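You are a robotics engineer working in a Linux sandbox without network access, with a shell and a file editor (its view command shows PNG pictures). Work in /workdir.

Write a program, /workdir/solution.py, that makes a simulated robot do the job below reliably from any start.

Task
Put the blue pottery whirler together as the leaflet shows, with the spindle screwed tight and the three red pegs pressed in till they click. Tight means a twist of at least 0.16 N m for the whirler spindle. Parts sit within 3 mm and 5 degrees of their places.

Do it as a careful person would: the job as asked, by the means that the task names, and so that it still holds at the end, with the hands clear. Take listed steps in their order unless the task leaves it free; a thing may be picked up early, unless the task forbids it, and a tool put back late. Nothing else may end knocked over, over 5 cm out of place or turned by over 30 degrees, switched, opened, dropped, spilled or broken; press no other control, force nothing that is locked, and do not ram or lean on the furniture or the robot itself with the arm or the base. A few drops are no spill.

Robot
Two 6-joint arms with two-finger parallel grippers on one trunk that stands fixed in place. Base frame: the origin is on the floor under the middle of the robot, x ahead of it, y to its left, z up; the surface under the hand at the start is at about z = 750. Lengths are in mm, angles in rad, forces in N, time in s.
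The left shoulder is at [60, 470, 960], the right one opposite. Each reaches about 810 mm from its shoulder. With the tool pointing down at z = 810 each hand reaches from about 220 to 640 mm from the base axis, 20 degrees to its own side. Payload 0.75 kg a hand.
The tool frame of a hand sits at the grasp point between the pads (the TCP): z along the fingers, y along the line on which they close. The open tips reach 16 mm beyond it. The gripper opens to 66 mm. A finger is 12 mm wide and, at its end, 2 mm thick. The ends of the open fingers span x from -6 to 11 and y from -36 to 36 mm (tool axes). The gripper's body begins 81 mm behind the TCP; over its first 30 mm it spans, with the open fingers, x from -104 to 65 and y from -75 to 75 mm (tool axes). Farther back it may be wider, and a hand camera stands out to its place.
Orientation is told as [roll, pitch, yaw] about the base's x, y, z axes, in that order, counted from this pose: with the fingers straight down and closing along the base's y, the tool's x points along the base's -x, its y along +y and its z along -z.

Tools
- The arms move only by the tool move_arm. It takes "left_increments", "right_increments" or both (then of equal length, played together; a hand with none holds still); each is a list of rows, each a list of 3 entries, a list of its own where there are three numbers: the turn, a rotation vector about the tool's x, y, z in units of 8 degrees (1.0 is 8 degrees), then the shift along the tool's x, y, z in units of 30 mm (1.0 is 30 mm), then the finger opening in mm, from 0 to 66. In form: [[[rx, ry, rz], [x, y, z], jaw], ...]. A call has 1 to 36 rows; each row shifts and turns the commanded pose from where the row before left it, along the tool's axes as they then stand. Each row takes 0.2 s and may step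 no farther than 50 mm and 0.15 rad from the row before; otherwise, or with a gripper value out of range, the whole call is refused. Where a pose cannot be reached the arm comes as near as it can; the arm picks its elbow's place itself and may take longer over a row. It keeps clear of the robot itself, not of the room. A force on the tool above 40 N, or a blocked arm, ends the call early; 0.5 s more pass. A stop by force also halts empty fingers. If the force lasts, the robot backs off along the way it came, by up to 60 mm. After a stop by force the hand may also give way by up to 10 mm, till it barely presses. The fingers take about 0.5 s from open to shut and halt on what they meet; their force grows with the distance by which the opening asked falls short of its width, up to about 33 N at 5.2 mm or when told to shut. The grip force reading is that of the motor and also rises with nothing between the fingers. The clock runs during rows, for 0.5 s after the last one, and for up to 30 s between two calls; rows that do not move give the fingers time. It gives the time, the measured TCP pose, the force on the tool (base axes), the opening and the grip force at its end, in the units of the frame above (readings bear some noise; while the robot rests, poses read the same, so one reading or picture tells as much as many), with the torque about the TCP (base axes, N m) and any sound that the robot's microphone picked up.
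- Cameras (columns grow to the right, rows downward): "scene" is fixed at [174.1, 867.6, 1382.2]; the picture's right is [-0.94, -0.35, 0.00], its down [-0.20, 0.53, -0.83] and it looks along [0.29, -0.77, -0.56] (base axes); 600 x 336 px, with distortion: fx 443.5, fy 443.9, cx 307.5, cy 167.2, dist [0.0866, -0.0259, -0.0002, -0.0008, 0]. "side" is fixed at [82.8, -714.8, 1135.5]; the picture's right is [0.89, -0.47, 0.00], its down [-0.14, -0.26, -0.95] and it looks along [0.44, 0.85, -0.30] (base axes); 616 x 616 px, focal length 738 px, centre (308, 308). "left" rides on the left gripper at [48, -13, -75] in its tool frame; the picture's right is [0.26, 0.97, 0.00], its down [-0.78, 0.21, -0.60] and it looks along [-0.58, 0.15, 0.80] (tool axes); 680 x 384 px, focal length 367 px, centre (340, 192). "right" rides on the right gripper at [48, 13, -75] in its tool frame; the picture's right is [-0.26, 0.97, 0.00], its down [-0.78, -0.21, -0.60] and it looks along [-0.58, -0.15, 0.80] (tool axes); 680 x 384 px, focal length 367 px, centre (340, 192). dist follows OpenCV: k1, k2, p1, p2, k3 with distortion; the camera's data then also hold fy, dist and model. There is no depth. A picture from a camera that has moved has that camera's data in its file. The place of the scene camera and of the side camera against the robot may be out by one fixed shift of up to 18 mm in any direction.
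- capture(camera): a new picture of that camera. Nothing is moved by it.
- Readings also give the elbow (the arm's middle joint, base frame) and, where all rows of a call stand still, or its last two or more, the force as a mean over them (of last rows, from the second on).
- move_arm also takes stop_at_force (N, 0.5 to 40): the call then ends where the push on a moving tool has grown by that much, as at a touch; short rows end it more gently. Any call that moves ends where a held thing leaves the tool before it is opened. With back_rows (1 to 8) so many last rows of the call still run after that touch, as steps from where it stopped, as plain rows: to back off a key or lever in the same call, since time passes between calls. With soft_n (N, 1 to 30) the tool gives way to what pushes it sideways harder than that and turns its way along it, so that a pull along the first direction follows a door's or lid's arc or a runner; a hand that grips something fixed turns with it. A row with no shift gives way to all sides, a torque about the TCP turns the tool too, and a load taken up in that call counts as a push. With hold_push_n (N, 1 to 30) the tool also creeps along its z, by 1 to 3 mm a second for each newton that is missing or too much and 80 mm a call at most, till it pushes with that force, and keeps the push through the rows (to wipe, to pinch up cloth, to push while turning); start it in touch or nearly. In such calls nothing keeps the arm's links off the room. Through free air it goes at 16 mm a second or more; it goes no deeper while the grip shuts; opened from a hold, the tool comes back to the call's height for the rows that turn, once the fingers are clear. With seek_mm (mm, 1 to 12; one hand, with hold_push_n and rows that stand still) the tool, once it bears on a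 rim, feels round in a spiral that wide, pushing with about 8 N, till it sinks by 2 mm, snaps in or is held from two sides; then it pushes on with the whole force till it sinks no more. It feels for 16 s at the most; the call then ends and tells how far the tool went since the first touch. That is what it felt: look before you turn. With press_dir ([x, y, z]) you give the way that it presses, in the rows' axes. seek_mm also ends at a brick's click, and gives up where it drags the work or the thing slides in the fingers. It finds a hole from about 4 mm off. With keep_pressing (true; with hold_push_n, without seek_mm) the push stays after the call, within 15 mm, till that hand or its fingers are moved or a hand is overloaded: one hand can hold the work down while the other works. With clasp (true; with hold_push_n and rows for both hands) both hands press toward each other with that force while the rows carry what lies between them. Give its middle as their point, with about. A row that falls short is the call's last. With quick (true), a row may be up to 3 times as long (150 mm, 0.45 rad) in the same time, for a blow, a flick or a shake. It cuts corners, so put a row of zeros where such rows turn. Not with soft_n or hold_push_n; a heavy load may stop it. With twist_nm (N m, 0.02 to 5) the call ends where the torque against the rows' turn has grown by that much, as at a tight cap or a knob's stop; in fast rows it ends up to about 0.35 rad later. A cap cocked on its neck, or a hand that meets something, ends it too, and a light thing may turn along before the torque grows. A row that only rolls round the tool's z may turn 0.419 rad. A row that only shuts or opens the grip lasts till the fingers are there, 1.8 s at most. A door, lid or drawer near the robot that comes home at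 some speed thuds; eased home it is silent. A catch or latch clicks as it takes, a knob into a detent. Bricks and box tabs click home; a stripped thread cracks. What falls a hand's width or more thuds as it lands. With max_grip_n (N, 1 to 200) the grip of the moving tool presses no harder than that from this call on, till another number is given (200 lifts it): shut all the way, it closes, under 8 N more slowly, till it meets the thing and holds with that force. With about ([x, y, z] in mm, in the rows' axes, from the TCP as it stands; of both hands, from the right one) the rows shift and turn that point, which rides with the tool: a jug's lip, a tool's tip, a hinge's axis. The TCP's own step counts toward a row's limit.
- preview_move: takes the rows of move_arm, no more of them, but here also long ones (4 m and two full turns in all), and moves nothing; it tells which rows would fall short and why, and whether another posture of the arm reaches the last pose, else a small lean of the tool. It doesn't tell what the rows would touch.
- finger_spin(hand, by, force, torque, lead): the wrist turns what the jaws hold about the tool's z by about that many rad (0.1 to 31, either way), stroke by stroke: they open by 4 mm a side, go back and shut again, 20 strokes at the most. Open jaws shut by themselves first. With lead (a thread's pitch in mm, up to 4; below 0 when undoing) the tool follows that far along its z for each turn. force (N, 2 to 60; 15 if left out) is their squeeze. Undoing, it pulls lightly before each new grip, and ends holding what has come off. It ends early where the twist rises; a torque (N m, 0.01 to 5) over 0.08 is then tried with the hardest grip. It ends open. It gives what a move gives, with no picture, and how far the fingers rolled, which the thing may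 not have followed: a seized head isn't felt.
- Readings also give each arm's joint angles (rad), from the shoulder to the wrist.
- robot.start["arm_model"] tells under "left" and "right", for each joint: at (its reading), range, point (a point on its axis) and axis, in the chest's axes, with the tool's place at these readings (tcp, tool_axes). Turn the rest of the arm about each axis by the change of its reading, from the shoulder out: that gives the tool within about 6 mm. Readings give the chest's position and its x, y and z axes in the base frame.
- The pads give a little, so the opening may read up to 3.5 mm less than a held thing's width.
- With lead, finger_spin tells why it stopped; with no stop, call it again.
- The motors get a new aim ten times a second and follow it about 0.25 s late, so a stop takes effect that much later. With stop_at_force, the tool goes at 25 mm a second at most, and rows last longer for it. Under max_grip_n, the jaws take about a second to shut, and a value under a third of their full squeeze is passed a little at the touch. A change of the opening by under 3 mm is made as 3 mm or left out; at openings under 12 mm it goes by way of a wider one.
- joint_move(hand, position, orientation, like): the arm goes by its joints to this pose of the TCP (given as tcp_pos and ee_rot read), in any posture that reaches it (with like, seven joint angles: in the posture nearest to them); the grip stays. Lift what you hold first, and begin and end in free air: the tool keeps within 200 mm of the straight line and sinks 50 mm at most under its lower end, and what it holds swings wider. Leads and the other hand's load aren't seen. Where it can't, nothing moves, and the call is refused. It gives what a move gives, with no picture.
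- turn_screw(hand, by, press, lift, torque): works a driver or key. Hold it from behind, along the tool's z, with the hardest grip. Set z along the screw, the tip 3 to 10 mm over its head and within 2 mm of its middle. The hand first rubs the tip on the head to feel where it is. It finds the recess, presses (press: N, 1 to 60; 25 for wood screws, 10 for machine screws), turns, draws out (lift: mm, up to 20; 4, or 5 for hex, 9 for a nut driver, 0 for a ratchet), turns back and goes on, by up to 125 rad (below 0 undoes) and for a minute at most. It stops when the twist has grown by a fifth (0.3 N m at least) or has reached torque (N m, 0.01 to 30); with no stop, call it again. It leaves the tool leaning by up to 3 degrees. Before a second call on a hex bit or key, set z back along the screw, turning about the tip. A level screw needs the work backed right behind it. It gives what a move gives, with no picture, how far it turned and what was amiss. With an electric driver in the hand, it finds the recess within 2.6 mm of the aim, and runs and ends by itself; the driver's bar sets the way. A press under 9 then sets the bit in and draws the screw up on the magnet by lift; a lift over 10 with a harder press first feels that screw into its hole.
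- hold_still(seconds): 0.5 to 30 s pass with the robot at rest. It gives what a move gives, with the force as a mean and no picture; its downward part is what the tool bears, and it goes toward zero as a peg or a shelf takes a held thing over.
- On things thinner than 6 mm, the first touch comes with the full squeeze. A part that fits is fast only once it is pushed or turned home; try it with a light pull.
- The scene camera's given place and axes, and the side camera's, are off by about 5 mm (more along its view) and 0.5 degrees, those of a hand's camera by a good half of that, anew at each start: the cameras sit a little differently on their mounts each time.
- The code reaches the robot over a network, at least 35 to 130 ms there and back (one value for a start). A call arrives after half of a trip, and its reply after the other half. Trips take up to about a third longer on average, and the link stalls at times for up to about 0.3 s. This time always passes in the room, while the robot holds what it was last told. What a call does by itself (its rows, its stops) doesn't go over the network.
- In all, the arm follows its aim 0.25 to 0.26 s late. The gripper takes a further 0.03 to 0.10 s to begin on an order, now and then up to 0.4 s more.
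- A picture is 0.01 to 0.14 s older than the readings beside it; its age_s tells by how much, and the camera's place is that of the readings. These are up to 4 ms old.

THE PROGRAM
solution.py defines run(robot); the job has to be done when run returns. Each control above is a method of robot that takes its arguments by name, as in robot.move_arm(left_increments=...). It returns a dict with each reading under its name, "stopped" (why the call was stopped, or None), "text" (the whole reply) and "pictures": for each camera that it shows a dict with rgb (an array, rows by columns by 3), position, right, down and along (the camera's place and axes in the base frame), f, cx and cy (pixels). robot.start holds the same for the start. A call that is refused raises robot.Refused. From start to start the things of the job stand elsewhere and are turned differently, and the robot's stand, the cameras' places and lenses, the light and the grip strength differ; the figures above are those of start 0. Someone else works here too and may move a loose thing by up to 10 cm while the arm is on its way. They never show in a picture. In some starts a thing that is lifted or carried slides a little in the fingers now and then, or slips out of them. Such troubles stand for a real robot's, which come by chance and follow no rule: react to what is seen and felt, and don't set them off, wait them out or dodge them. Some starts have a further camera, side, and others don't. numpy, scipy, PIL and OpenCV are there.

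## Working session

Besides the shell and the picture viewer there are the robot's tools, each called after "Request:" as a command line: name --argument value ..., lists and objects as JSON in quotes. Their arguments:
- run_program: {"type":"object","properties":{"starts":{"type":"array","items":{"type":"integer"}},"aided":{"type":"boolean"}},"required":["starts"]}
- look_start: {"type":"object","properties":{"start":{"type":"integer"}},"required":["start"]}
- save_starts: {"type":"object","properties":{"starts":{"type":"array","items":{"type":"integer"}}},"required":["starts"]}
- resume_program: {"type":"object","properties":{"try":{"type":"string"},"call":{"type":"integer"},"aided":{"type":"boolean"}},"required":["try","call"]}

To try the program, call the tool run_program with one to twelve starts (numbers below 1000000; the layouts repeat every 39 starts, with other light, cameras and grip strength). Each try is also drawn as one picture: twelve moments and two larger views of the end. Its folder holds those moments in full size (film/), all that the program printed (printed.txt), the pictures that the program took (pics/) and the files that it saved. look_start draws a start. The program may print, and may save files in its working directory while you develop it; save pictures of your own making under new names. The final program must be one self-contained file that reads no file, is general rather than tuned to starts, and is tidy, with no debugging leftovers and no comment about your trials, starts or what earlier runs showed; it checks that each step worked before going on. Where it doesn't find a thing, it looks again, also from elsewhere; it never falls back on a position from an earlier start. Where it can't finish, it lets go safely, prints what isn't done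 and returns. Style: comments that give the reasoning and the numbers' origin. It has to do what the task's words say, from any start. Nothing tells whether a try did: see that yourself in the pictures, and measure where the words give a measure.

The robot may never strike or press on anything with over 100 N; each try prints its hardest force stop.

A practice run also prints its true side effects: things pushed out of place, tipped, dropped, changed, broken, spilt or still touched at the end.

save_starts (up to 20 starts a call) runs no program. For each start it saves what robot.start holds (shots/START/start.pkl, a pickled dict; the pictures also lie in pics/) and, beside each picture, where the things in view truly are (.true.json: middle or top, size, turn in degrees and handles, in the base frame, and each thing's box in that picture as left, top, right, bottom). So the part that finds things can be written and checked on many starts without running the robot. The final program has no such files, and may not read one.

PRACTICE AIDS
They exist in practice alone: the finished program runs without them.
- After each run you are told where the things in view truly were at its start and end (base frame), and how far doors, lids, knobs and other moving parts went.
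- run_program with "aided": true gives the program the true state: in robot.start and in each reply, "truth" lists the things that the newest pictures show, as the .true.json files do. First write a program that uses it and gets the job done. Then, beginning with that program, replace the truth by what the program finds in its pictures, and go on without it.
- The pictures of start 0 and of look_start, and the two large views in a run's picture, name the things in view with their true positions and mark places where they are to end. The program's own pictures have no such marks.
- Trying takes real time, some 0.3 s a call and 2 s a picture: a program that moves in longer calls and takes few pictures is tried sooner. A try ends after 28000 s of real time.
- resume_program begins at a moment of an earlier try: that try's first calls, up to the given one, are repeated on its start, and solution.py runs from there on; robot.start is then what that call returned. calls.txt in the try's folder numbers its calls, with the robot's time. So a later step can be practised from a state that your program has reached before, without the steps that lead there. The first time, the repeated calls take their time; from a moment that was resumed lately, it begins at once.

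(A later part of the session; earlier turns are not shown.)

```bash
cd /workdir; cat src/p6_eyes.py; cat dev/trace.py dev/plan1.py dev/tv.py
```

```text
# ------------------------------------------- looking: calibration and search

def area(step, height=0.0):
    """Places all over the stretch that the hands can reach."""
    return grid(np.arange(200, 760, step), np.arange(-400, 580, step), [TABLE + height])


def ray(pixel):
    """A pixel's direction in a hand camera's frame."""
    return unit(np.r_[np.array(pixel) - (340, 192), 367.4])


def resting(shape):
    """How well a part's pose is known from the top it rests on, before a fit."""
    return doubt([10, 10, 1.5, 10, 10, 15] if shape in (PEG, SPINDLE) else [10, 10, 0.7, 0.5, 0.5, 15])


class Eyes:
    """Moves the hands about to look: calibrates the arms and finds the parts."""

    def __init__(self, robot):
        self.robot, self.room = robot, Room()
        self.left, self.right = self.arms = Arm(robot, 'left'), Arm(robot, 'right')
        self.left.other, self.right.other = self.right, self.left
        self.views = []
        self.foot = None
        self.chance = np.random.default_rng(0)

    def travel(self, arm, goal):
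        """Take the arm to a posture; the other one waits out of the way."""
        for mover, target in ((arm.other, PARKED), (arm, goal)):
            if np.abs(mover.q - target).max() > (0.06 if mover is not arm else 0.001):
                way = self.room.route(mover, target)
                if way is None:
                    raise Trouble(f'no free way for the {mover.name} hand')
                if not mover.follow(way, 30 if mover.load else 44):
                    raise Trouble(mover.reply['stopped'])

    def look(self, arm):
        view = View(self.robot.capture(camera=arm.name)['pictures'][arm.name], arm)
        self.views = self.views[-30:] + [view]
        return view

    def stands(self, arm, target, distances, steepest=90, flattest=40, count=1500):
        """Random postures in which the target shows between the open fingertips."""
        pick = self.chance.uniform
        aim = ray((340, 125))
        cameras = (shift(target) @ turn(Z, pick(-np.pi, np.pi, count))
                   @ turn(Y, (90 - pick(flattest, steepest, count)) * DEG) @ shift(np.outer(pick(*distances, count), Z))
                   @ turn(Z, pick(-np.pi, np.pi, count)) @ FINGERS_DOWN @ turn(np.cross(aim, Z)))
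        q = arm.solve(cameras @ inv(arm.lens()))
        return q[arm.leeway(q) > 0.03]

    def go_to_best(self, arm, postures, costs, margin=20.0):
        """Open the hand at the cheapest of the postures that is clear and can be got to."""
        order = np.argsort(costs)[:400]
        for first in range(0, len(order), 40):
            batch = postures[order[first:first + 40]]
            for goal in batch[self.room.clearance(arm, batch, OPEN) > margin][:4]:
                if self.room.route(arm, goal) is not None:
                    self.travel(arm, goal)
                    if arm.jaw != OPEN:
                        arm.grip(OPEN)
                    return True
        return False

    # The fingertips give each camera's place on its hand, and the foot, seen from
    # several sides, gives the joints' zeros: in truth it stays where it is.

    def see_fingers(self, arm, view):
        """The middle of the open fingertips in the camera's frame."""
        view.free[:] = 1
        guess = best_poses([view], OpenFingers, view.tool[None], grid(*[spread(12, 2)] * 3), 1.5, 1)[0][1]
        fit = Fit(OpenFingers, guess, [view], doubt([5, 5, 5, 0.3, 0.3, 0.3]), 2)
        if fit.match < 0.5:
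            return None
        arm.error[6:9] += (spot(view.tool) - spot(fit.pose)) @ view.tool[:3, :3]
        return carry(inv(view.camera) @ fit.pose, FINGERTIP * Z[None])[0]

    def see_foot(self, view):
        """The foot's fit in a view whose place may still be centimetres off, or None."""
        loose = doubt([30, 30, 30, 5, 5, 0.1])
        fits = [Fit(FOOT, pose, [view], loose, 6)
                for height in (-20, -7, 7, 20) for _, pose, _ in scan([view], FOOT, area(6, height), 6)[:1]]
        fits = [fit for fit in fits if fit.match > 0.4 and fit.tint > 0.45 and fit.visible > 0.45]
        if not fits:
            return None
        # The dome's outline fits nearly as well at other tilts, so those are tried too.
        best = max(fits, key=lambda fit: fit.match * fit.visible ** 0.3)
        fits = [Fit(FOOT, nudge(best.pose, np.r_[0, 0, 0, tilt]), [view], loose, 4) for tilt in circle(3 * DEG, 0, 4)]
        best = max(fits + [best], key=lambda fit: fit.match)
        return best if best.match > 0.68 else None

    def adjust(self, tips, sightings):
        """Least squares for both arms' errors and the foot's place; gives the covariance and each sighting's misfit."""
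        size = len(ERROR_SIZES)
        scales = np.r_[ERROR_SIZES, ERROR_SIZES, 100, 100]
        owners, q, seen, weights = (np.array(column) for column in zip(*sightings))

        def misfits(state):
            values, rows, feet = state * scales, [state[:-2]], seen.copy()
            for arm, error in zip(self.arms, (values[:size], values[size:-2])):
                if tips[arm] is not None:
                    rows.append((carry(arm.lens(error), tips[arm][None])[0] - FINGERTIP * Z) / 0.35)
                if arm in owners:
                    feet[owners == arm] = arm.camera(q[owners == arm], error) @ seen[owners == arm]
            off = np.c_[spot(feet) - np.r_[values[-2:], TABLE], -feet[:, 1, 2], feet[:, 0, 2]]
            return np.concatenate(rows + [(weights @ off[..., None]).ravel()])

        state = np.r_[self.left.error, self.right.error, self.foot.middle[:2]] / scales
        for _ in range(5):
            misfit = misfits(state)
            slopes = np.array([misfits(state + 1e-4 * step) - misfit for step in np.eye(len(state))]).T / 1e-4
            trust = 1 / (1 + (misfit / 4) ** 2)  # A poor sighting must not drag the rest along.
            covariance = inv(slopes.T @ (slopes * trust[:, None]) + 1e-6 * np.eye(len(state)))
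            state -= covariance @ slopes.T @ (trust * misfit)
        values = state * scales
        self.left.error, self.right.error = values[:size], values[size:-2]
        self.foot.pose = shift(np.r_[values[-2:], TABLE])
        return covariance * np.outer(scales, scales), norm(misfit[-5 * len(q):].reshape(-1, 5), axis=1)

    def telling_stands(self, arm, covariance):
        """Postures to see the foot from, and how little each would tell about this arm."""
        size = len(ERROR_SIZES)
        own = np.r_[np.arange(size) + (size if arm is self.right else 0), -2, -1]
        q = self.stands(arm, self.foot.middle, (215, 400), flattest=28, count=5000)[:500]
        seen = inv(arm.camera(q)) @ self.foot.pose
        slopes = [between(self.foot.pose, arm.camera(q, arm.error + 1e-3 * step) @ seen) / 1e-3 / step.sum()
                  for step in np.diag(ERROR_SIZES)]
        slopes = np.stack(slopes + [np.tile(-axis, (len(q), 1)) for axis in np.eye(6)[:2]], 2)
        noise = np.outer(norm(spot(seen), axis=1) / 250, [0.4, 0.4, 0.6, 0.3 * DEG, 0.3 * DEG])
        slopes = slopes[:, :5] / noise[..., None]
        gain = np.linalg.slogdet(np.eye(5) + slopes @ covariance[np.ix_(own, own)] @ slopes.transpose(0, 2, 1))[1]
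        return q, 0.15 * np.abs(q - arm.q).max(1) - gain

    def calibrate(self):
        self.views = [View(self.robot.start['pictures'][arm.name], arm) for arm in self.arms]
        self.learn_wood()
        tips = {arm: self.see_fingers(arm, view) for arm, view in zip(self.arms, self.views)}
        for _ in range(3):
            self.learn_wood()
            self.find_foot()
            if self.sight_foot(tips):
                return self.learn_wood()
            # Sightings that keep disagreeing mean that the foot was moved meanwhile.
            self.views = [self.look(arm) for arm in self.arms]
            for arm in self.arms:
                arm.error = np.r_[np.zeros(6), arm.error[6:9], np.zeros(9)]
        raise Trouble('the arms could not be calibrated on the foot')

    def sight_foot(self, tips, wanted=8):
        """Gather sightings till each arm has enough that agree; tells whether it has."""
        sightings, covariance = [], np.diag(np.r_[ERROR_SIZES, ERROR_SIZES, 30, 30] ** 2)
        for _ in range(3 * wanted + 2):
            counts = {arm: sum(sighting[0] is arm for sighting in sightings) for arm in self.arms}
            arm = self.right if counts[self.right] < wanted else self.left
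            if counts[arm] >= wanted:
                return True
            # At first the hand may be 30 mm from where it seems to be.
            if not self.go_to_best(arm, *self.telling_stands(arm, covariance), margin=45 if counts[arm] < 2 else 22):
                break
            view = self.look(arm)
            fit = self.see_foot(view)
            if fit:
                sightings.append((arm, view.q, inv(view.camera) @ fit.pose, self.weights(fit, view)))
                covariance, misfits = self.adjust(tips, sightings)
                TRACE('calib', arm, fit, misfits.max())
                if counts[arm] >= 4 and misfits.max() > 7:  # Five errors of size 1 make about 2.2.
                    del sightings[misfits.argmax()]
                    covariance, _ = self.adjust(tips, sightings)
        return False

    @staticmethod
    def weights(fit, view):
        """What turns a sighting's errors in place and tilt into independent ones of size 1."""
        # Edges are good to about half a pixel; the joints' readings to 0.15 mm and 0.05 degrees.
        covariance = inv(fit.knowledge / 0.5 ** 2 + doubt([30, 30, 30, 5, 5, 0.1]))[:5, :5]
        sight = spot(fit.pose) - view.eye
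        covariance[:3, :3] += (0.15 ** 2 + (0.05 * DEG * norm(sight)) ** 2) * np.eye(3) + np.outer(sight, sight) / 1e6
        covariance[3:, 3:] += (0.15 * DEG) ** 2 * np.eye(2)
        return inv(np.linalg.cholesky(covariance))

    def learn_wood(self):
        """Bring the views up to date, and take the table's colour in each camera from them."""
        for view in self.views:
            view.place()
        for arm in self.arms:
            tints = np.hstack([view.wood() for view in self.views if view.arm is arm])
            if tints.shape[1] > 50:
                arm.wood = np.median(tints, 1)

    def find_foot(self):
        """The foot roughly, from the newest pictures or else from further ones."""
        self.room.things, self.room.wall = [], 540.0
        views = self.views
        for _ in range(14):
            fits = [fit for fit in map(self.see_foot, views) if fit]
            if fits:
                place = spot(max(fits, key=lambda fit: fit.match * fit.visible).pose)
                self.foot = Thing(FOOT, shift(np.r_[place[:2], TABLE]))
                # The leaflet cannot stand nearer than the foot's far rim.
                self.room.things, self.room.wall = [self.foot], place[0] + 80
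                return
            views = [self.explore(self.views, area(10))]
        raise Trouble('the foot is nowhere to be seen')

    def explore(self, views, wanted, gaze=(300, 440)):
        """Take the picture that shows most of those wanted places which the views have not."""
        def shown(view, camera, mask):
            # A place counts only if a part on it would show whole, from near and steep enough.
            local = carry(inv(camera), wanted + 10 * Z)
            pixels = local[..., :2] / np.maximum(local[..., 2:], 1) * view.focal + view.centre
            inland = cv2.distanceTransform(np.pad(mask[1:-1, 1:-1], 1), cv2.DIST_L2, 3)
            room = view.look_up(inland, pixels) * local[..., 2] / view.focal
            distance = norm(local, axis=-1)
            return np.clip(room / 30, 0, 1) * (distance < 500) * (spot(camera)[..., 2:] - TABLE > 0.6 * distance)

        # Parts are laid out round the foot, so places near it come first; those under large things are no use.
        large = [thing for thing in self.room.things if thing.shape in (FOOT, HEAD, LEAFLET)]
        need = np.exp(-(apart(wanted, self.foot.middle if self.foot else wanted.mean(0)) / 280) ** 2)
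        need *= self.room.distance(wanted + 20 * Z, table=False) > 0
        for view in views:
            need *= 1 - 0.7 * shown(view, view.camera, view.beside(large))
        options = []
        for arm in self.arms:
            targets = wanted[self.chance.choice(len(wanted), 2000, p=(need + 1e-9) / (need + 1e-9).sum())]
            q = self.stands(arm, targets, gaze, flattest=45, count=2000)[:150]
            if len(q):
                gain = shown(self.views[0], arm.camera(q), self.views[0].between_fingers(arm)) @ need
                options.append((-gain / (1 + 0.05 * np.abs(q - arm.q).max(1)), q, arm))
        for costs, q, arm in sorted(options, key=lambda option: option[0].min()):
            if self.go_to_best(arm, q, costs):
                return self.look(arm)
        raise Trouble('no place to look from')

    def find_leaflet(self):
        places = grid(self.foot.middle[0] + np.arange(80, 340, 8), np.arange(-250, 450, 12), [TABLE])
        poses = turn(Z, SHEET.headings) @ LEANING
        for _ in range(4):
            guess = best_poses(self.views, SHEET, poses, places, 7, 1)[0][1]
            fit = Fit(SHEET, guess, self.views, doubt([20, 20, 1, 0.5, 0.5, 5]), 10)
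            TRACE('leaflet', fit)
            if fit.match > 0.4 and fit.tint > 0.45:
                self.room.things.append(Thing(LEAFLET, fit.pose))
                return
            self.explore([], places[places[:, 0] < self.foot.middle[0] + 230][::5])

    def search(self, shape, views, places, count):
        """Up to count new parts of this shape that two or more of the views agree on."""
        known = [thing for thing in self.room.things if thing.shape is not BOARD]
        model, found = RIM if shape is HEAD else shape, []
        for score, guess, best in scan(views, model, places, STEPS[shape], known)[:4 * count]:
            if len(found) == count or score < 0.56:
                break
            fit = Fit(model, guess, best, resting(shape), 0.8 * STEPS[shape])
            if shape is HEAD:
                guess = best_poses(best, HEAD, turn(Z, HEAD.headings), spot(fit.pose)[None], 2)[0][1]
                fit = Fit(HEAD, guess, best, resting(HEAD))
            thing = Thing(shape, fit.pose)
            apart_from_others = all(other.distance(thing.middle[None]) > 3 and norm(other.middle - thing.middle) > 14
                                    for other in known + found)
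            TRACE('search', score, fit, len(best), apart_from_others)
            if len(best) > 1 and fit.match > 0.42 and score + fit.match > 1.12 and apart_from_others:
                found.append(thing)
        return found

    def find_board(self, ring, views):
        """The board, from a ring that sits on one of its posts; or None."""
        poses = (turn(Z, BOARD.headings)[:, None] @ shift(-POSTS)).reshape(-1, 4, 4)
        place = np.r_[spot(ring.pose)[:2], TABLE + POST_TOP]
        views = sorted(views, key=lambda view: -view.shows(place + circle(60, 0, 12)).mean() / norm(view.eye - place))[:4]
        scores = np.mean([view.rate(BOARD, poses, place[None], 3)[:, 0] for view in views], 0)
        fits = [Fit(BOARD, shift(place) @ poses[k], views, resting(BOARD), 4) for k in np.argsort(-scores)[:5]]
        fit = max(fits, key=lambda fit: fit.match)
        TRACE('board', scores.max(), fit)
        return Thing(BOARD, fit.pose) if fit.match > 0.35 else None

    def survey(self):
        """Look about till every part is found."""
        room = self.room
        self.find_leaflet()
        for _ in range(6):
            for _ in range(3):
                self.explore(self.views, area(12))
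            for shape, count, height in ((HEAD, 1, 0), (PEG, 3, 0), (WASHER, 2, POST_TOP), (SPINDLE, 1, 0)):
                if len(room.of(shape)) < count:
                    room.things += self.search(shape, self.views, area(STEPS[shape], height), count - len(room.of(shape)))
            board = len(room.of(WASHER)) == 2 and not room.of(BOARD) and self.find_board(room.of(WASHER)[0], self.views)
            if board:  # The ball ring is on the post that holds no washer; a close look will confirm it.
                posts = carry(board.pose, POSTS)
                free = np.min([apart(posts, washer.middle) for washer in room.of(WASHER)], 0).argmax()
                room.things += [board, Thing(BALL_RING, shift(posts[free]))]
            if [len(room.of(shape)) for shape in (HEAD, PEG, SPINDLE, BOARD)] == [1, 3, 1, 1]:
                room.unknown = 0.0
                return
        raise Trouble('not all parts could be found')


STEPS = {FOOT: 6, HEAD: 5, SPINDLE: 4, PEG: 3, WASHER: 3, BALL_RING: 3}  # The search's grid for each part.


import pickle,time,os
np.set_printoptions(precision=2,suppress=True,linewidth=250)
class Counted:
    """counts calls as calls.txt does, logs replies"""
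    n=0;clock=0
    def __init__(s,r): s.r=r;s.start=r.start;s.Refused=r.Refused
    def __getattr__(s,k):
        f=getattr(s.r,k)
        def g(**a):
            out=f(**a);Counted.n+=1;Counted.clock=out.get('clock',Counted.clock)
            if k!='capture':
                LOG.append((Counted.n,k,a,{x:y for x,y in out.items() if x!='pictures'}))
            return out
        return g
LOG=[]
def TRACE(tag,*a):
    def f(x):
        if isinstance(x,Fit): return f"[{getattr(x.shape,'name','')} {spot(x.pose)} z{x.pose[:3,2]} m{x.match:.2f} v{x.visible:.2f} t{x.tint:.2f}]"
        if isinstance(x,Chain): return x.name
        if isinstance(x,Shape): return x.name
        if isinstance(x,Thing): return f"<{x.shape.name} {spot(x.pose)} z{x.pose[:3,2]}>"
        if isinstance(x,np.ndarray) and x.shape==(4,4): return f"P{spot(x)}z{x[:3,2]}"
        if isinstance(x,np.ndarray) and x.size>12: return f"rms{np.sqrt(np.mean(x**2)):.2f}"
        if isinstance(x,float): return f"{x:.2f}"
        return str(x)
    with open('trace.txt','a') as o: print(f'#{Counted.n} t{Counted.clock:.0f} c{time.process_time():.0f}',tag,*map(f,a),file=o)
    if tag=='step': checkpoint(*a)
SHAPES={s.name:s for s in (FOOT,SPINDLE,PEG,WASHER,BALL_RING,HEAD,BOARD,LEAFLET,RIM,SHEET)}
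class _P(pickle.Pickler):
    def persistent_id(s,o):
        if isinstance(o,Shape): return ('shape',o.name)
        if isinstance(o,Counted): return ('robot',)
        if isinstance(o,type) and o.__name__ in ('Thing','Room','Arm','Eyes','Job','Hands','View'): return ('class',o.__name__)
def checkpoint(job,*a):
    views=job.views;job.views=[]
    with open(f'state_{Counted.n}.pkl','wb') as o: _P(o).dump(job)
    job.views=views;save_log()
def save_log(): pickle.dump(LOG,open('log.pkl','wb'))
def restore(path,robot):
    class U(pickle.Unpickler):
        def persistent_load(s,p): return SHAPES[p[1]] if p[0]=='shape' else robot if p[0]=='robot' else globals()[p[1]]
    Counted.n=int(path.split('_')[-1][:-4])
    e=U(open(path,'rb')).load()
    for a in e.arms:
        q,w=a.q,a.width;a.read(robot.start);TRACE('restore',a,(a.q-q)*1000,a.width-w,robot.start.get('stopped'))
        assert np.abs(a.q-q).max()<.04 and abs(a.width-w)<3,'replay differs'
    return e
def dump_views(e,name='views.pkl'):
    pickle.dump(dict(err=[a.error for a in e.arms],wood=[a.wood for a in e.arms],foot=e.foot.pose,views=[(v.arm.name,v.q,v.width,cv2.imencode('.png',v.rgb)[1]) for v in e.views]),open(name,'wb'))
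# offline planning over the layouts, from truth
exec(open('/workdir/dev/tv.py').read())
TRACE=lambda *a:0
def world(i):
    e=Hands.__new__(Hands);e.room=Room(unknown=0);e.chance=np.random.default_rng(0)
    e.left,e.right=e.arms=Fake('left'),Fake('right')
    for a in e.arms: a.q=PARKED.copy();a.load=None;a.jaw=66
    T=truth(f'start{i}');seen=set()
    ft=[t for t in T if 'foot' in t['name']][0]['centre']
    for t in T:
        n=t['name'].split()[-1];c=np.array(t['centre']);yaw=t['yaw']*DEG
        if (n,tuple(c)) in seen: continue
        seen.add((n,tuple(c)))
        if n=='foot': e.foot=th=Thing(FOOT,shift([*c[:2],750]))
        elif n=='head': th=Thing(HEAD,shift([*c[:2],750])@turn(Z,yaw))
        elif n=='board': th=Thing(BOARD,shift([*c[:2],750])@turn(Z,yaw+np.pi/2))
        elif n in('washer','ring'): th=Thing(WASHER if n=='washer' else BALL_RING,shift([*c[:2],776]))
        elif n in('peg','spindle'): th=Thing(PEG if n=='peg' else SPINDLE,shift(c)@turn(Z,yaw+(np.pi if n=='peg' else -np.pi/2))@turn(Y,t['tilt']*DEG))
        elif n=='leaflet': th=Thing(LEAFLET,shift([c[0]-92,c[1],750])@turn(Z,yaw+np.pi/2)@LEANING)
        e.room.things.append(th)
    if not e.room.of(LEAFLET): e.room.things.append(Thing(LEAFLET,shift([ft[0]+195,ft[1],750])@LEANING))
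    return e
# offline helpers: load library, posed views of run 004
import glob,pickle,time,json,sys
exec(''.join(open(f).read() for f in sorted(glob.glob('/workdir/src/p?_*.py'))))
np.set_printoptions(precision=2,suppress=True,linewidth=220)
class Fake(Chain):
    width=66.
    def __init__(s,n): Chain.__init__(s,n);s.name=n
def draw(view,items,scale=1):
    im=view.rgb[...,::-1].copy();im[view.free==0]=im[view.free==0]//2+[60,0,0]
    im=cv2.resize(im,None,fx=scale,fy=scale,interpolation=cv2.INTER_CUBIC)
    for shape,pose,txt in items:
        uv=(view.project(carry(pose,shape.seen(pose,view.eye)[0]))+.5)*scale-.5
        for u in np.clip(uv,-99,9999): cv2.circle(im,(int(u[0]*4),int(u[1]*4)),2,(0,255,0),-1,cv2.LINE_AA,2)
        c=np.clip(uv.mean(0),-99,9999);cv2.putText(im,txt,(int(c[0])-20,int(c[1])-15),0,0.45,(255,0,255),1)
    return im
def sheet(ims,cols,out='/tmp/a.png',scale=1):
    ims=list(ims)
    while len(ims)%cols: ims.append(ims[0]*0)
    cv2.imwrite(out,cv2.resize(np.vstack([np.hstack(ims[i:i+cols]) for i in range(0,len(ims),cols)]),None,fx=scale,fy=scale,interpolation=cv2.INTER_AREA))
def run_pics(run,hands=('left','right')):
    out=[]
    for f in sorted(glob.glob(f'/workdir/runs/{run}/pics/*.json')):
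        h=f[:-5].split('_')[-1]
        if h in hands:
            p=json.load(open(f));p=p.get('camera',p) if 'position' not in p else p
            p={k:np.array(v) if isinstance(v,list) else v for k,v in p.items()};p['rgb']=cv2.imread(f[:-4]+'png')[...,::-1].copy();p['file']=f
            out.append((h,p))
    return out
def load(run):
    d=pickle.load(open(f'/workdir/runs/{run}/views.pkl','rb'));A={}
    for n,err,w in zip(('left','right'),d['err'],d['wood']): A[n]=Fake(n);A[n].error=err;A[n].wood=w
    V=[]
    for n,q,width,png in d['views']:
        a=A[n];a.width=width;c=a.told(q)@a.mount
        V.append(View(dict(right=c[:3,0],down=c[:3,1],along=c[:3,2],position=c[:3,3],rgb=cv2.imdecode(png,1),f=367.4,cx=340,cy=192),a))
    for a in A.values(): a.wood=np.median(np.hstack([v.wood() for v in V if v.arm is a]),1)
    return A,V,d['foot']
def truth(run):
    i=int(run.split('start')[1])%39;T={}
    for f in glob.glob(f'/workdir/shots/{i}/pics/*.true.json'):
        for x in json.load(open(f))['things']: T[(x['name'],tuple(x['centre']))]=x
    return list(T.values())
RUNS=['008_start0','009_start7','009_start13','009_start24','009_start27']
```

```bash
cd /workdir; cat dev/e10.py dev/e11.py dev/e12.py dev/e7.py dev/last.py; ls runs; ls start0/pics
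```

```text
def run(robot):
    robot=Counted(robot)
    e=restore('/workdir/runs/010_start0/state_43.pkl',robot);e.__class__=Hands;e.room.chance=np.random.default_rng(1)
    e.left.other,e.right.other=e.right,e.left
    b=e.room.of(BOARD)[0];b.pose[2,3]=750
    sp=e.room.of(SPINDLE)[0]
    F=spot(e.foot.pose)
    seat=shift(F+Z*(FOOT_TOP-HEX_BOTTOM))
    arm,grip,put=e.plan(sp,shift(6*Z)@seat)
    TRACE('put',put)
    e.take(arm,sp,grip)
    e.travel(arm,arm.solve(shift(45*Z)@put))
    v=e.look(arm);f=e.see_load(arm,v);TRACE('load',arm.load,inv(v.tool)@f.pose,f)
    arm.load.pose=inv(v.tool)@f.pose
    F=spot(e.foot.pose);hold=arm.load.pose
    seat=aligned(shift(F+Z*(FOOT_TOP-HEX_BOTTOM)),arm.pose@hold)
    tip=carry(hold,SPINDLE_TIP*Z[None])[0]
    def goal(h,dx=0,dy=0): return shift([dx,dy,h])@seat@inv(hold)
    def show(t):
        p=arm.pose@hold;TRACE(t,carry(p,SPINDLE_TIP*Z[None])[0]-F-FOOT_TOP*Z,p[:2,2]/DEG,arm.force,arm.width,arm.reply['text'].split('\n')[0][:60] if arm.reply['stopped'] else '')
    e.line(arm,goal(25));show('hover')
    arm.settle(goal(22),tip,2,(1,1,1));show('settled')
    arm.settle(goal(13),tip,0.8,(1,1,.4));show('settled')
    for i in range(3):
        h=(arm.pose@hold)[2,3]-seat[2,3]
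        e.line(arm,goal(h-4),8,free=False);show('down')
    arm.grip(34,5);show('released')
    e.line(arm,arm.pose@shift(-50*Z))
    arm.load=None;sp=Thing(SPINDLE,shift(7*Z)@seat);e.room.things.append(sp)
    L=e.left
    tools=sp.pose@shift((HEX_TOP+6+FINGERTIP)*Z)@turn(Z,around(36))@FINGERS_DOWN
    q=L.solve(tools);k=np.abs(q[:,5]).argmin();g=tools[k]
    e.travel(L,L.solve(shift(60*Z)@g));v=e.look(L)
    ff=e.refit(e.foot,v);TRACE('foot',e.foot,ff)
    poses=sp.pose@turn(Z,around(36)[:6])
    gs=best_poses([v],SPINDLE,poses,grid(spread(4,1),spread(4,1),spread(4,2)),1,1)[0][1]
    f=Fit(SPINDLE,gs,[v],doubt([2,2,3,3,3,10]),1.5);TRACE('spindle',sp,f)
    g[:2,3]=spot(ff.pose)[:2]
    L.jaw=36;e.line(L,shift(10*Z)@g);m=L.settle(g,within=.7);TRACE('at',m,L.q)
    for i in range(4):
        r=robot.finger_spin(hand='left',by=10,force=25,torque=.25,lead=1.5);L.report(r)
        TRACE('spin',between(g,L.pose),L.q,L.width,r['text'])
        e.look(L)
    dump_views(e)
    TRACE('step',e)
def run(robot):
    robot=Counted(robot)
    e=restore('/workdir/runs/010_start0/state_43.pkl',robot);e.__class__=Hands;e.room.chance=np.random.default_rng(1)
    e.left.other,e.right.other=e.right,e.left
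    b=e.room.of(BOARD)[0];b.pose[2,3]=750
    sp=e.room.of(SPINDLE)[0]
    F=spot(e.foot.pose)
    seat=shift(F+Z*(FOOT_TOP-HEX_BOTTOM))
    arm,grip,put=e.plan(sp,shift(6*Z)@seat)
    TRACE('put',put)
    e.take(arm,sp,grip)
    e.travel(arm,arm.solve(shift(45*Z)@put))
    v=e.look(arm);f=e.see_load(arm,v);TRACE('load',arm.load,inv(v.tool)@f.pose,f)
    arm.load.pose=inv(v.tool)@f.pose
    F=spot(e.foot.pose);hold=arm.load.pose
    seat=aligned(shift(F+Z*(FOOT_TOP-HEX_BOTTOM)),arm.pose@hold)
    tip=carry(hold,SPINDLE_TIP*Z[None])[0]
    def goal(h,dx=0,dy=0): return shift([dx,dy,h])@seat@inv(hold)
    def show(t):
        p=arm.pose@hold;TRACE(t,carry(p,SPINDLE_TIP*Z[None])[0]-F-FOOT_TOP*Z,p[:2,2]/DEG,arm.force,arm.width,arm.reply['text'].split('\n')[0][:60] if arm.reply['stopped'] else '')
    e.line(arm,goal(25));show('hover')
    arm.settle(goal(22),tip,2,(1,1,1));show('settled')
    arm.settle(goal(13),tip,0.8,(1,1,.4));show('settled')
    for i in range(3):
        h=(arm.pose@hold)[2,3]-seat[2,3]
        e.line(arm,goal(h-4),8,free=False);show('down')
    arm.grip(34,5);show('released')
    e.line(arm,arm.pose@shift(-50*Z))
    arm.load=None;sp=Thing(SPINDLE,shift(7*Z)@seat);e.room.things.append(sp)
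    L=e.left
    tools=sp.pose@shift((HEX_TOP+6+FINGERTIP)*Z)@turn(Z,around(36))@FINGERS_DOWN
    q=L.solve(tools);k=np.abs(q[:,5]-2.7).argmin();g=tools[k]
    e.travel(L,L.solve(shift(60*Z)@g));v=e.look(L)
    ff=e.refit(e.foot,v);TRACE('foot',e.foot,ff)
    poses=sp.pose@turn(Z,around(36)[:6])
    gs=best_poses([v],SPINDLE,poses,grid(spread(4,1),spread(4,1),spread(4,2)),1,1)[0][1]
    f=Fit(SPINDLE,gs,[v],doubt([2,2,3,3,3,10]),1.5);TRACE('spindle',sp,f)
    g[:2,3]=spot(ff.pose)[:2]
    L.jaw=36;e.line(L,shift(10*Z)@g);m=L.settle(g,within=.7);TRACE('at',m,L.q)
    def roll(to,step,**o):
        n=int(abs(to-L.aim[5])/step)+1;aims=np.tile(L.aim,(n,1));aims[:,5]=np.linspace(L.aim[5],to,n+1)[1:]
        return L.play(list(aims),**o)
    def rep(t): TRACE(t,between(g,L.pose)[:3],L.q[5],L.aim[5]-L.q[5],L.width,np.array(L.reply['left_torque']),L.force,L.reply['left_gripper_force'],L.reply['stopped'],[l for l in L.reply['text'].split('\n')[18:]])
    for i in range(9):
        L.grip(0,3);rep('shut')
        ok=roll(-2.7,.2,twist_nm=.12);rep('rolled')
        if not ok: break
        L.grip(26,2);roll(2.7,.4);rep('back')
        v=e.look(L)
        poses=sp.pose@turn(Z,around(36)[:6])
        gs=best_poses([v],SPINDLE,poses,grid(spread(2,1),spread(2,1),np.arange(-9,2,1.5)),1,1)[0][1]
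        f=Fit(SPINDLE,gs,[v],doubt([.5,.5,3,1,1,10]),1.5);TRACE('spindle',f)
    for i in range(10):
        if L.aim[5]<-2.9: break
        roll(L.aim[5]-.03,.03);rep('tighten')
        if abs(L.reply['left_torque'][2])>.4: break
    roll(L.q[5],.05);rep('relax')
    L.grip(40,3);e.line(L,shift(70*Z)@L.pose);e.look(L)
    sp.pose=shift(F+Z*(FOOT_TOP-HEX_BOTTOM))
    dump_views(e)
    TRACE('step',e)
def run(robot):
    robot=Counted(robot)
    e=restore('/workdir/runs/016_start0/state_130.pkl',robot)
    L=e.left;sp=e.room.of(SPINDLE)[0];v=e.look(L)
    poses=sp.pose@turn(Z,around(72)[:12])
    gs=best_poses([v],SPINDLE,poses,grid(spread(3,1),spread(3,1),np.arange(-3,8,1.5)),1,1)[0][1]
    f=Fit(SPINDLE,gs,[v],doubt([.5,.5,3,1,1,10]),1.5);TRACE('spindle',f)
    tools=f.pose@shift((HEX_BOTTOM+3+FINGERTIP)*Z)@turn(Z,around(6)+np.pi/6)@FINGERS_DOWN
    q=L.solve(tools);k=np.abs(q[:,5]-2).argmin();g=tools[k]
    L.jaw=46;e.line(L,shift(70*Z)@g);e.line(L,shift(10*Z)@g);m=L.settle(g,within=1);TRACE('at',m,L.q)
    def roll(to,step,**o):
        n=int(abs(to-L.aim[5])/step)+1;aims=np.tile(L.aim,(n,1));aims[:,5]=np.linspace(L.aim[5],to,n+1)[1:]
        return L.play(list(aims),**o)
    def rep(t): TRACE(t,between(g,L.pose)[:3],L.q[5]*1000,(L.aim[5]-L.q[5])*1000,L.width,np.array(L.reply['left_torque']),L.force,L.reply['left_gripper_force'],L.reply['stopped'],[l for l in L.reply['text'].split('\n') if not l.startswith(('left','right','chest','clock'))])
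    L.grip(0,4);rep('shut')
    for i in range(30):
        roll(L.aim[5]-.02,.03);rep('tighten')
    roll(L.q[5],.05);rep('relax')
    L.grip(46,3);e.line(L,shift(70*Z)@L.pose);v=e.look(L)
    poses=sp.pose@turn(Z,around(72)[:12])
    gs=best_poses([v],SPINDLE,poses,grid(spread(3,1),spread(3,1),np.arange(-3,8,1.5)),1,1)[0][1]
    f2=Fit(SPINDLE,gs,[v],doubt([.5,.5,3,1,1,10]),1.5);TRACE('spindle',f2,between(f.pose,f2.pose)[5]/DEG)
    TRACE('step',e)
def run(robot):
    e=Eyes(Counted(robot))
    e.calibrate()
    for a in e.arms: TRACE('err',a,a.error[:6]/DEG,a.error[6:9],a.error[9:12]/DEG,a.error[12:15],a.error[15:]/DEG,a.wood)
    try: e.survey()
    finally:
        for t in e.room.things: TRACE('thing',t)
        dump_views(e)
    TRACE('step',e)
# last.py run n [cols] [scale] : sheet of the last n hand pictures
import sys,glob,cv2,numpy as np
run=sys.argv[1];fs=sorted(f for f in glob.glob(f'/workdir/runs/{run}/pics/*.png') if f.endswith(('left.png','right.png')))
if ',' in sys.argv[2]: fs=[f for f in fs if str(int(f.split('/')[-1].split('_')[0])) in sys.argv[2].split(',')]
else: fs=fs[-int(sys.argv[2]):]
cols=int(sys.argv[3]) if len(sys.argv)>3 else 2;sc=float(sys.argv[4]) if len(sys.argv)>4 else .8
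ims=[cv2.putText(cv2.imread(f),f.split('/')[-1][:-4],(5,375),0,.7,(0,255,255),2) for f in fs]
while len(ims)%cols: ims.append(ims[0]*0)
cv2.imwrite('/tmp/a.png',cv2.resize(np.vstack([np.hstack(ims[i:i+cols]) for i in range(0,len(ims),cols)]),None,fx=sc,fy=sc,interpolation=cv2.INTER_AREA))
003_start0
004_start0
004_start5
005_start0
006_start0
007_start0
008_start0
009_start1
009_start13
009_start24
009_start27
009_start32
009_start7
010_start0
010_start1
010_start12
010_start27
010_start3
010_start32
011_start0
012_start0
013_start0
014_start0
015_start0
016_start0
017_start0
000_left.json
000_left.png
000_right.json
000_right.png
000_scene.json
000_scene.png
000_side.json
000_side.png
```

View /workdir/start0/pics/000_side.png

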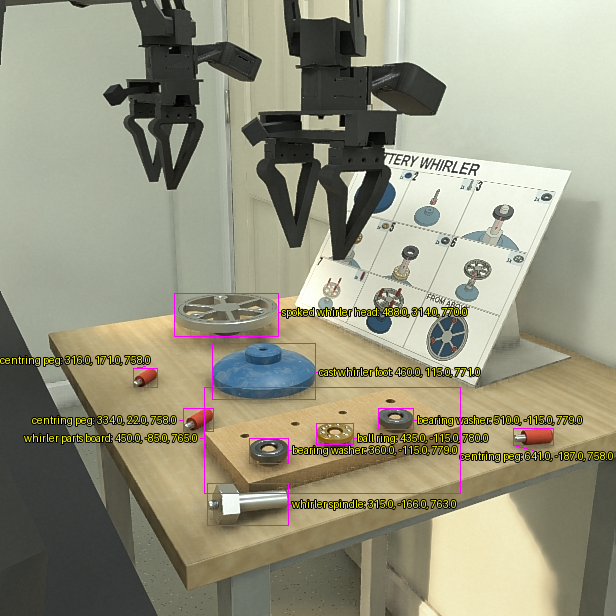

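View /workdir/start0/pics/000_scene.png

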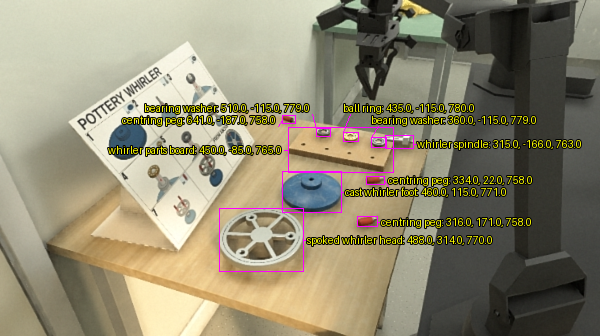

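```bash
cd /workdir; cat runs/016_start0/trace.txt | cut -c1-220 | head -60; ls runs/016_start0; tail -30 runs/017_start0/printed.txt
```

```text
#43 t0 c1 restore left [-4.07  0.2   1.44  2.78  2.37  3.02] 0.00 None
#43 t0 c1 restore right [ 0.43 -0.25  0.18 -1.1  -2.21  0.01] 0.00 None
#43 t0 c2 plan <spindle [ 312.2  -168.45  762.88] z[ 0.99 -0.06 -0.15]> 2.89 right
#43 t0 c2 put P[459.6  100.91 837.05]z[ 0.16  0.9  -0.41]
#45 t138 c2 before <spindle [ 312.2  -168.45  762.88] z[ 0.99 -0.06 -0.15]> [spindle [ 310.96 -168.94  760.24] z[ 0.98 -0.1  -0.15] m0.86 v0.64 t0.97]
#47 t140 c2 near [ 0.11 -0.25 -0.12 -0.    0.01 -0.  ]
#52 t144 c2 at [-0.94 -0.04 -1.29  0.    0.01  0.  ] [-3.7 -4.3  8.1]
#53 t146 c2 gripped 14.90 [-1.66 -1.13 -0.85 -0.    0.01  0.01] [ 1.6 -1.1  6.3]
#54 t148 c2 lifted 14.90 [ 0.3  0.  -7.2]
#56 t154 c2 load <spindle [ 7.42 -1.69 14.13] z[-0.92  0.   -0.4 ]> P[ 7.23  0.42 12.92]z[-0.92  0.01 -0.4 ] [spindle [457.73 107.09 859.23] z[0.   0.03 1.  ] m0.83 v0.57 t0.82]
#57 t155 c2 hover [-1.12 -2.08  9.9 ] [0.36 0.84] [-7.1 -7.1  3. ] 14.90 
#59 t157 c2 settled [ 0.6  -0.57 13.04] [-0.08 -0.16] [ 0.8  1.5 -1. ] 14.90 
#65 t162 c2 settled [-0.24 -0.15  3.47] [0.29 0.27] [-6.2 -6.2 -0.8] 14.90 
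#66 t163 c2 down [-0.66 -0.78 -1.06] [-0.2  -0.11] [2.9 2.5 0. ] 14.90 
#67 t164 c2 down [-0.51 -0.41 -2.27] [-0.29 -0.08] [ -8.2 -10.2   6.4] 14.90 
#68 t165 c2 down [-0.35  0.05 -2.22] [-0.38 -0.5 ] [ -9.2 -12.2   6.8] 14.90 
#69 t167 c2 released [ 0.18  0.36 -4.65] [-0.28 -0.4 ] [-7.3 -8.   3.6] 33.70 
#73 t178 c3 foot <foot [461.24 110.21 750.  ] z[0. 0. 1.]> [foot [461.13 109.73 750.08] z[-0.  0.  1.] m0.74 v0.74 t0.88]
#73 t178 c3 spindle <spindle [461.24 110.21 827.  ] z[0. 0. 1.]> [spindle [461.01 110.06 826.9 ] z[-0.01  0.01  1.  ] m0.82 v1.00 t0.97]
#84 t188 c3 at [ 0.57  0.21 -0.26  0.01  0.01 -0.  ] [ 0.72  0.77  1.13 -0.    1.25  2.65]
#85 t189 c3 shut [-0.66  0.3   0.25] 2.65 0.00 14.90 [-0.09  0.02 -0.08] [-1.8  2.9  0.6] 32.60 None ['right_elbow: [-40.9, -467.9, 1249.0]', "left joints allow a turn about the tool's z of: [5.585, -0.349]", 'chest posi
#86 t199 c3 rolled [-0.47  0.29 -0.86] -2.69 -0.01 14.90 [-0.11 -0.12  0.14] [-2.   1.1  1.2] 33.10 None ['chest position: [-0.0, 0.0, 959.8]', 'chest axes: [[1.0, 0.0, 0.0], [0.0, 1.0, 0.0], [0.0, 0.0, 1.0]]']
#88 t204 c3 back [-1.26  1.1  -1.38] 2.69 0.01 25.70 [ 0.01  0.09 -0.04] [ 1.7 -0.6  0.4] 0.10 None ['chest position: [-0.0, 0.0, 959.8]', 'chest axes: [[1.0, 0.0, 0.0], [0.0, 1.0, 0.0], [0.0, 0.0, 1.0]]']
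#89 t204 c3 spindle [spindle [460.76 110.28 826.22] z[-0.01  0.01  1.  ] m0.75 v0.85 t0.88]
#90 t205 c3 shut [-1.06  1.09 -1.38] 2.70 -0.00 15.20 [ 0.03 -0.14 -0.07] [-1.6  2.   0.2] 33.00 None ['right_elbow: [-42.0, -468.2, 1248.0]', "left joints allow a turn about the tool's z of: [5.76, -0.349]", 'chest posi
#91 t214 c3 rolled [-1.46  0.59 -2.48] -2.69 -0.01 14.90 [-0.1  -0.1   0.12] [-3.7  3.9  0.4] 33.10 None ['chest position: [-0.0, 0.0, 959.8]', 'chest axes: [[1.0, 0.0, 0.0], [0.0, 1.0, 0.0], [0.0, 0.0, 1.0]]']
#93 t220 c3 back [-2.17  0.6  -2.09] 2.69 0.01 26.10 [-0.03  0.04 -0.11] [-3.3  3.   0.3] 0.20 None ['chest position: [-0.0, 0.0, 959.8]', 'chest axes: [[1.0, 0.0, 0.0], [0.0, 1.0, 0.0], [0.0, 0.0, 1.0]]']
#94 t220 c3 spindle [spindle [460.92 109.64 825.19] z[-0.  0.  1.] m0.85 v0.87 t0.90]
#95 t221 c3 shut [-1.36  0.79 -1.99] 2.69 0.01 15.20 [-0.05  0.01 -0.02] [-1.3  2.6 -0.8] 32.80 None ['right_elbow: [-42.0, -468.2, 1248.0]', "left joints allow a turn about the tool's z of: [5.76, -0.349]", 'chest posit
#96 t231 c3 rolled [-1.56  0.59 -3.38] -2.69 -0.01 15.20 [0.   0.26 0.13] [ 6.6 -5.   4.6] 33.00 None ['chest position: [-0.1, 0.0, 959.8]', 'chest axes: [[1.0, 0.0, 0.0001], [0.0, 1.0, 0.0], [-0.0001, 0.0, 1.0]]']
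#98 t236 c3 back [-0.88 -0.12 -2.36] 2.69 0.01 26.10 [ 0.1   0.06 -0.08] [ 3.2 -3.   0.6] 0.10 None ['chest position: [-0.0, 0.0, 959.8]', 'chest axes: [[1.0, 0.0, 0.0], [0.0, 1.0, 0.0], [0.0, 0.0, 1.0]]']
#99 t236 c3 spindle [spindle [460.64 110.2  823.7 ] z[-0.01  0.    1.  ] m0.80 v0.87 t0.90]
#100 t238 c3 shut [-0.97 -0.22 -2.35] 2.70 0.00 14.90 [ 0.11  0.07 -0.2 ] [ 4.6 -1.3 -0.2] 33.50 None ['right_elbow: [-42.0, -468.2, 1248.0]', "left joints allow a turn about the tool's z of: [5.76, -0.349]", 'chest posi
#101 t247 c3 rolled [-0.56  0.48 -3.67] -2.68 -0.02 14.90 [0.03 0.22 0.16] [ 8.  -7.6  0.6] 33.20 None ['chest position: [-0.1, 0.0, 959.8]', 'chest axes: [[1.0, 0.0, 0.0001], [0.0, 1.0, 0.0], [-0.0001, 0.0, 1.0]]']
#103 t252 c3 back [-1.75  1.19 -4.19] 2.69 0.01 25.70 [-0.11 -0.04 -0.07] [-0.4  1.5 -1.8] 0.00 None ['chest position: [-0.0, 0.0, 959.8]', 'chest axes: [[1.0, 0.0, 0.0], [0.0, 1.0, 0.0], [0.0, 0.0, 1.0]]']
#104 t252 c4 spindle [spindle [460.52 110.13 822.23] z[-0.    0.01  1.  ] m0.88 v0.89 t0.92]
#105 t253 c4 shut [-1.65  1.39 -4.1 ] 2.70 0.00 14.90 [-0.13  0.06 -0.1 ] [0.9 0.3 0.4] 33.10 None ['right_elbow: [-42.0, -468.2, 1248.0]', "left joints allow a turn about the tool's z of: [5.76, -0.349]", 'chest positio
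#106 t262 c4 rolled [-2.27  0.78 -5.51] -2.68 -0.02 14.90 [-0.19  0.03  0.19] [ 4.7 -3.8 -0.4] 33.00 None ['chest position: [-0.0, 0.0, 959.8]', 'chest axes: [[1.0, 0.0, 0.0], [0.0, 1.0, 0.0], [0.0, 0.0, 1.0]]']
#108 t267 c4 back [-2.77  0.59 -4.9 ] 2.69 0.01 25.70 [-0.07 -0.04 -0.1 ] [-3.   3.  -0.9] 0.10 None ['chest position: [-0.0, 0.0, 959.8]', 'chest axes: [[1.0, 0.0, 0.0], [0.0, 1.0, 0.0], [0.0, 0.0, 1.0]]']
#109 t267 c4 spindle [spindle [460.08 110.3  821.16] z[-0.    0.01  1.  ] m0.84 v0.91 t0.93]
#110 t269 c4 shut [-1.66  0.98 -5.  ] 2.70 0.00 14.90 [ 0.25  0.11 -0.11] [ 7.5 -5.1  2.2] 32.30 None ['right_elbow: [-42.0, -468.2, 1248.0]', "left joints allow a turn about the tool's z of: [5.76, -0.349]", 'chest posi
#111 t277 c4 rolled [-2.66  0.88 -5.81] -2.68 -0.02 14.90 [0.03 0.15 0.25] [ 6.6 -6.3  1.2] 33.40 None ['chest position: [-0.1, 0.0, 959.8]', 'chest axes: [[1.0, 0.0, 0.0001], [0.0, 1.0, 0.0], [-0.0001, 0.0, 1.0]]']
#113 t282 c4 back [-2.47  0.39 -4.9 ] 2.69 0.01 25.70 [ 0.    0.11 -0.04] [ 0.  -0.7  0.7] 0.20 None ['chest position: [-0.0, 0.0, 959.8]', 'chest axes: [[1.0, 0.0, 0.0], [0.0, 1.0, 0.0], [0.0, 0.0, 1.0]]']
#114 t282 c4 spindle [spindle [459.87 110.23 819.93] z[-0.    0.01  1.  ] m0.89 v0.90 t0.94]
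#115 t284 c4 shut [-2.17  0.48 -4.79] 2.70 -0.00 14.90 [-0.17  0.04 -0.18] [-1.2  2.7  0.5] 33.00 None ['right_elbow: [-42.0, -468.2, 1248.0]', "left joints allow a turn about the tool's z of: [5.76, -0.349]", 'chest pos
#116 t285 c4 rolled [-2.07  0.59 -4.9 ] 2.36 0.00 14.90 [ 0.06  0.17 -0.16] [ 7.6 -7.3  2.8] 32.90 stopped in row 3 (left hand): the torque grew by the amount asked; the commanded pose is now the measured one ['chest pos
#117 t286 c4 tighten [-2.06  0.49 -4.8 ] 2.35 -0.02 14.90 [ 0.02 -0.05  0.34] [ 4.1 -2.3 -1.3] 33.40 None ['chest position: [-0.0, 0.0, 959.8]', 'chest axes: [[1.0, 0.0, 0.0], [0.0, 1.0, 0.0], [0.0, 0.0, 1.0]]']
#118 t287 c4 tighten [-2.06  0.69 -4.8 ] 2.33 -0.03 14.90 [-0.17 -0.01  0.39] [-0.8  0.7 -0.5] 32.50 None ['chest position: [-0.0, 0.0, 959.8]', 'chest axes: [[1.0, 0.0, 0.0], [0.0, 1.0, 0.0], [0.0, 0.0, 1.0]]']
#119 t288 c4 tighten [-2.06  0.59 -4.79] 2.29 -0.02 14.90 [0.12 0.04 0.33] [ 2.9 -3.2  0. ] 33.30 None ['chest position: [-0.0, 0.0, 959.8]', 'chest axes: [[1.0, 0.0, 0.0], [0.0, 1.0, 0.0], [0.0, 0.0, 1.0]]']
#120 t288 c4 tighten [-2.06  0.69 -4.79] 2.26 -0.02 14.90 [-0.11  0.02  0.37] [-0.7  0.1 -0.1] 32.70 None ['chest position: [-0.0, 0.0, 959.8]', 'chest axes: [[1.0, 0.0, 0.0], [0.0, 1.0, 0.0], [0.0, 0.0, 1.0]]']
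#121 t289 c4 tighten [-2.06  0.89 -4.8 ] 2.24 -0.03 14.90 [-0.12 -0.01  0.33] [-0.8  0.6 -0.3] 32.60 None ['chest position: [-0.0, 0.0, 959.8]', 'chest axes: [[1.0, 0.0, 0.0], [0.0, 1.0, 0.0], [0.0, 0.0, 1.0]]']
#122 t290 c4 tighten [-2.06  0.79 -4.8 ] 2.21 -0.02 15.20 [-0.08 -0.01  0.27] [ 1.3 -2.2 -0.8] 33.10 None ['chest position: [-0.0, 0.0, 959.8]', 'chest axes: [[1.0, 0.0, 0.0], [0.0, 1.0, 0.0], [0.0, 0.0, 1.0]]']
#123 t291 c4 tighten [-2.06  0.59 -4.79] 2.17 -0.02 15.20 [0.11 0.03 0.26] [ 3.2 -3.1  0.9] 32.90 None ['chest position: [-0.0, 0.0, 959.8]', 'chest axes: [[1.0, 0.0, 0.0], [0.0, 1.0, 0.0], [0.0, 0.0, 1.0]]']
#124 t292 c4 tighten [-2.06  0.79 -4.8 ] 2.15 -0.03 15.20 [-0.15 -0.03  0.31] [-3.   2.5  0.6] 33.10 None ['chest position: [-0.0, 0.0, 959.8]', 'chest axes: [[1.0, 0.0, 0.0], [0.0, 1.0, 0.0], [0.0, 0.0, 1.0]]']
#125 t292 c4 tighten [-2.15  0.79 -4.79] 2.11 -0.02 15.20 [-0.08 -0.13  0.22] [-0.1  0.4 -0.2] 32.90 None ['chest position: [0.1, -0.1, 959.8]', 'chest axes: [[1.0, 0.0, -0.0001], [0.0, 1.0, 0.0001], [0.0001, -0.0001, 1.
#126 t293 c4 tighten [-1.85  1.09 -4.9 ] 2.08 -0.02 15.20 [-0.15 -0.1   0.22] [-5.4  6.1  0.5] 32.80 None ['chest position: [0.1, 0.0, 959.8]', 'chest axes: [[1.0, 0.0, -0.0002], [0.0, 1.0, 0.0], [0.0002, 0.0, 1.0]]']
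#127 t294 c4 relax [-1.75  1.09 -4.99] 2.08 -0.00 15.20 [-0.17 -0.1  -0.16] [ 2.2 -2.8 -0.6] 32.90 None ['chest position: [-0.0, 0.0, 959.8]', 'chest axes: [[1.0, 0.0, 0.0], [0.0, 1.0, 0.0], [0.0, 0.0, 1.0]]']
#130 t297 c4 step <<run_path>.Hands object at 0x7f6d208c6270>
calls.txt
film
film.png
log.pkl
pics
printed.txt
solution.py
state_130.pkl
trace.txt
views.pkl
```

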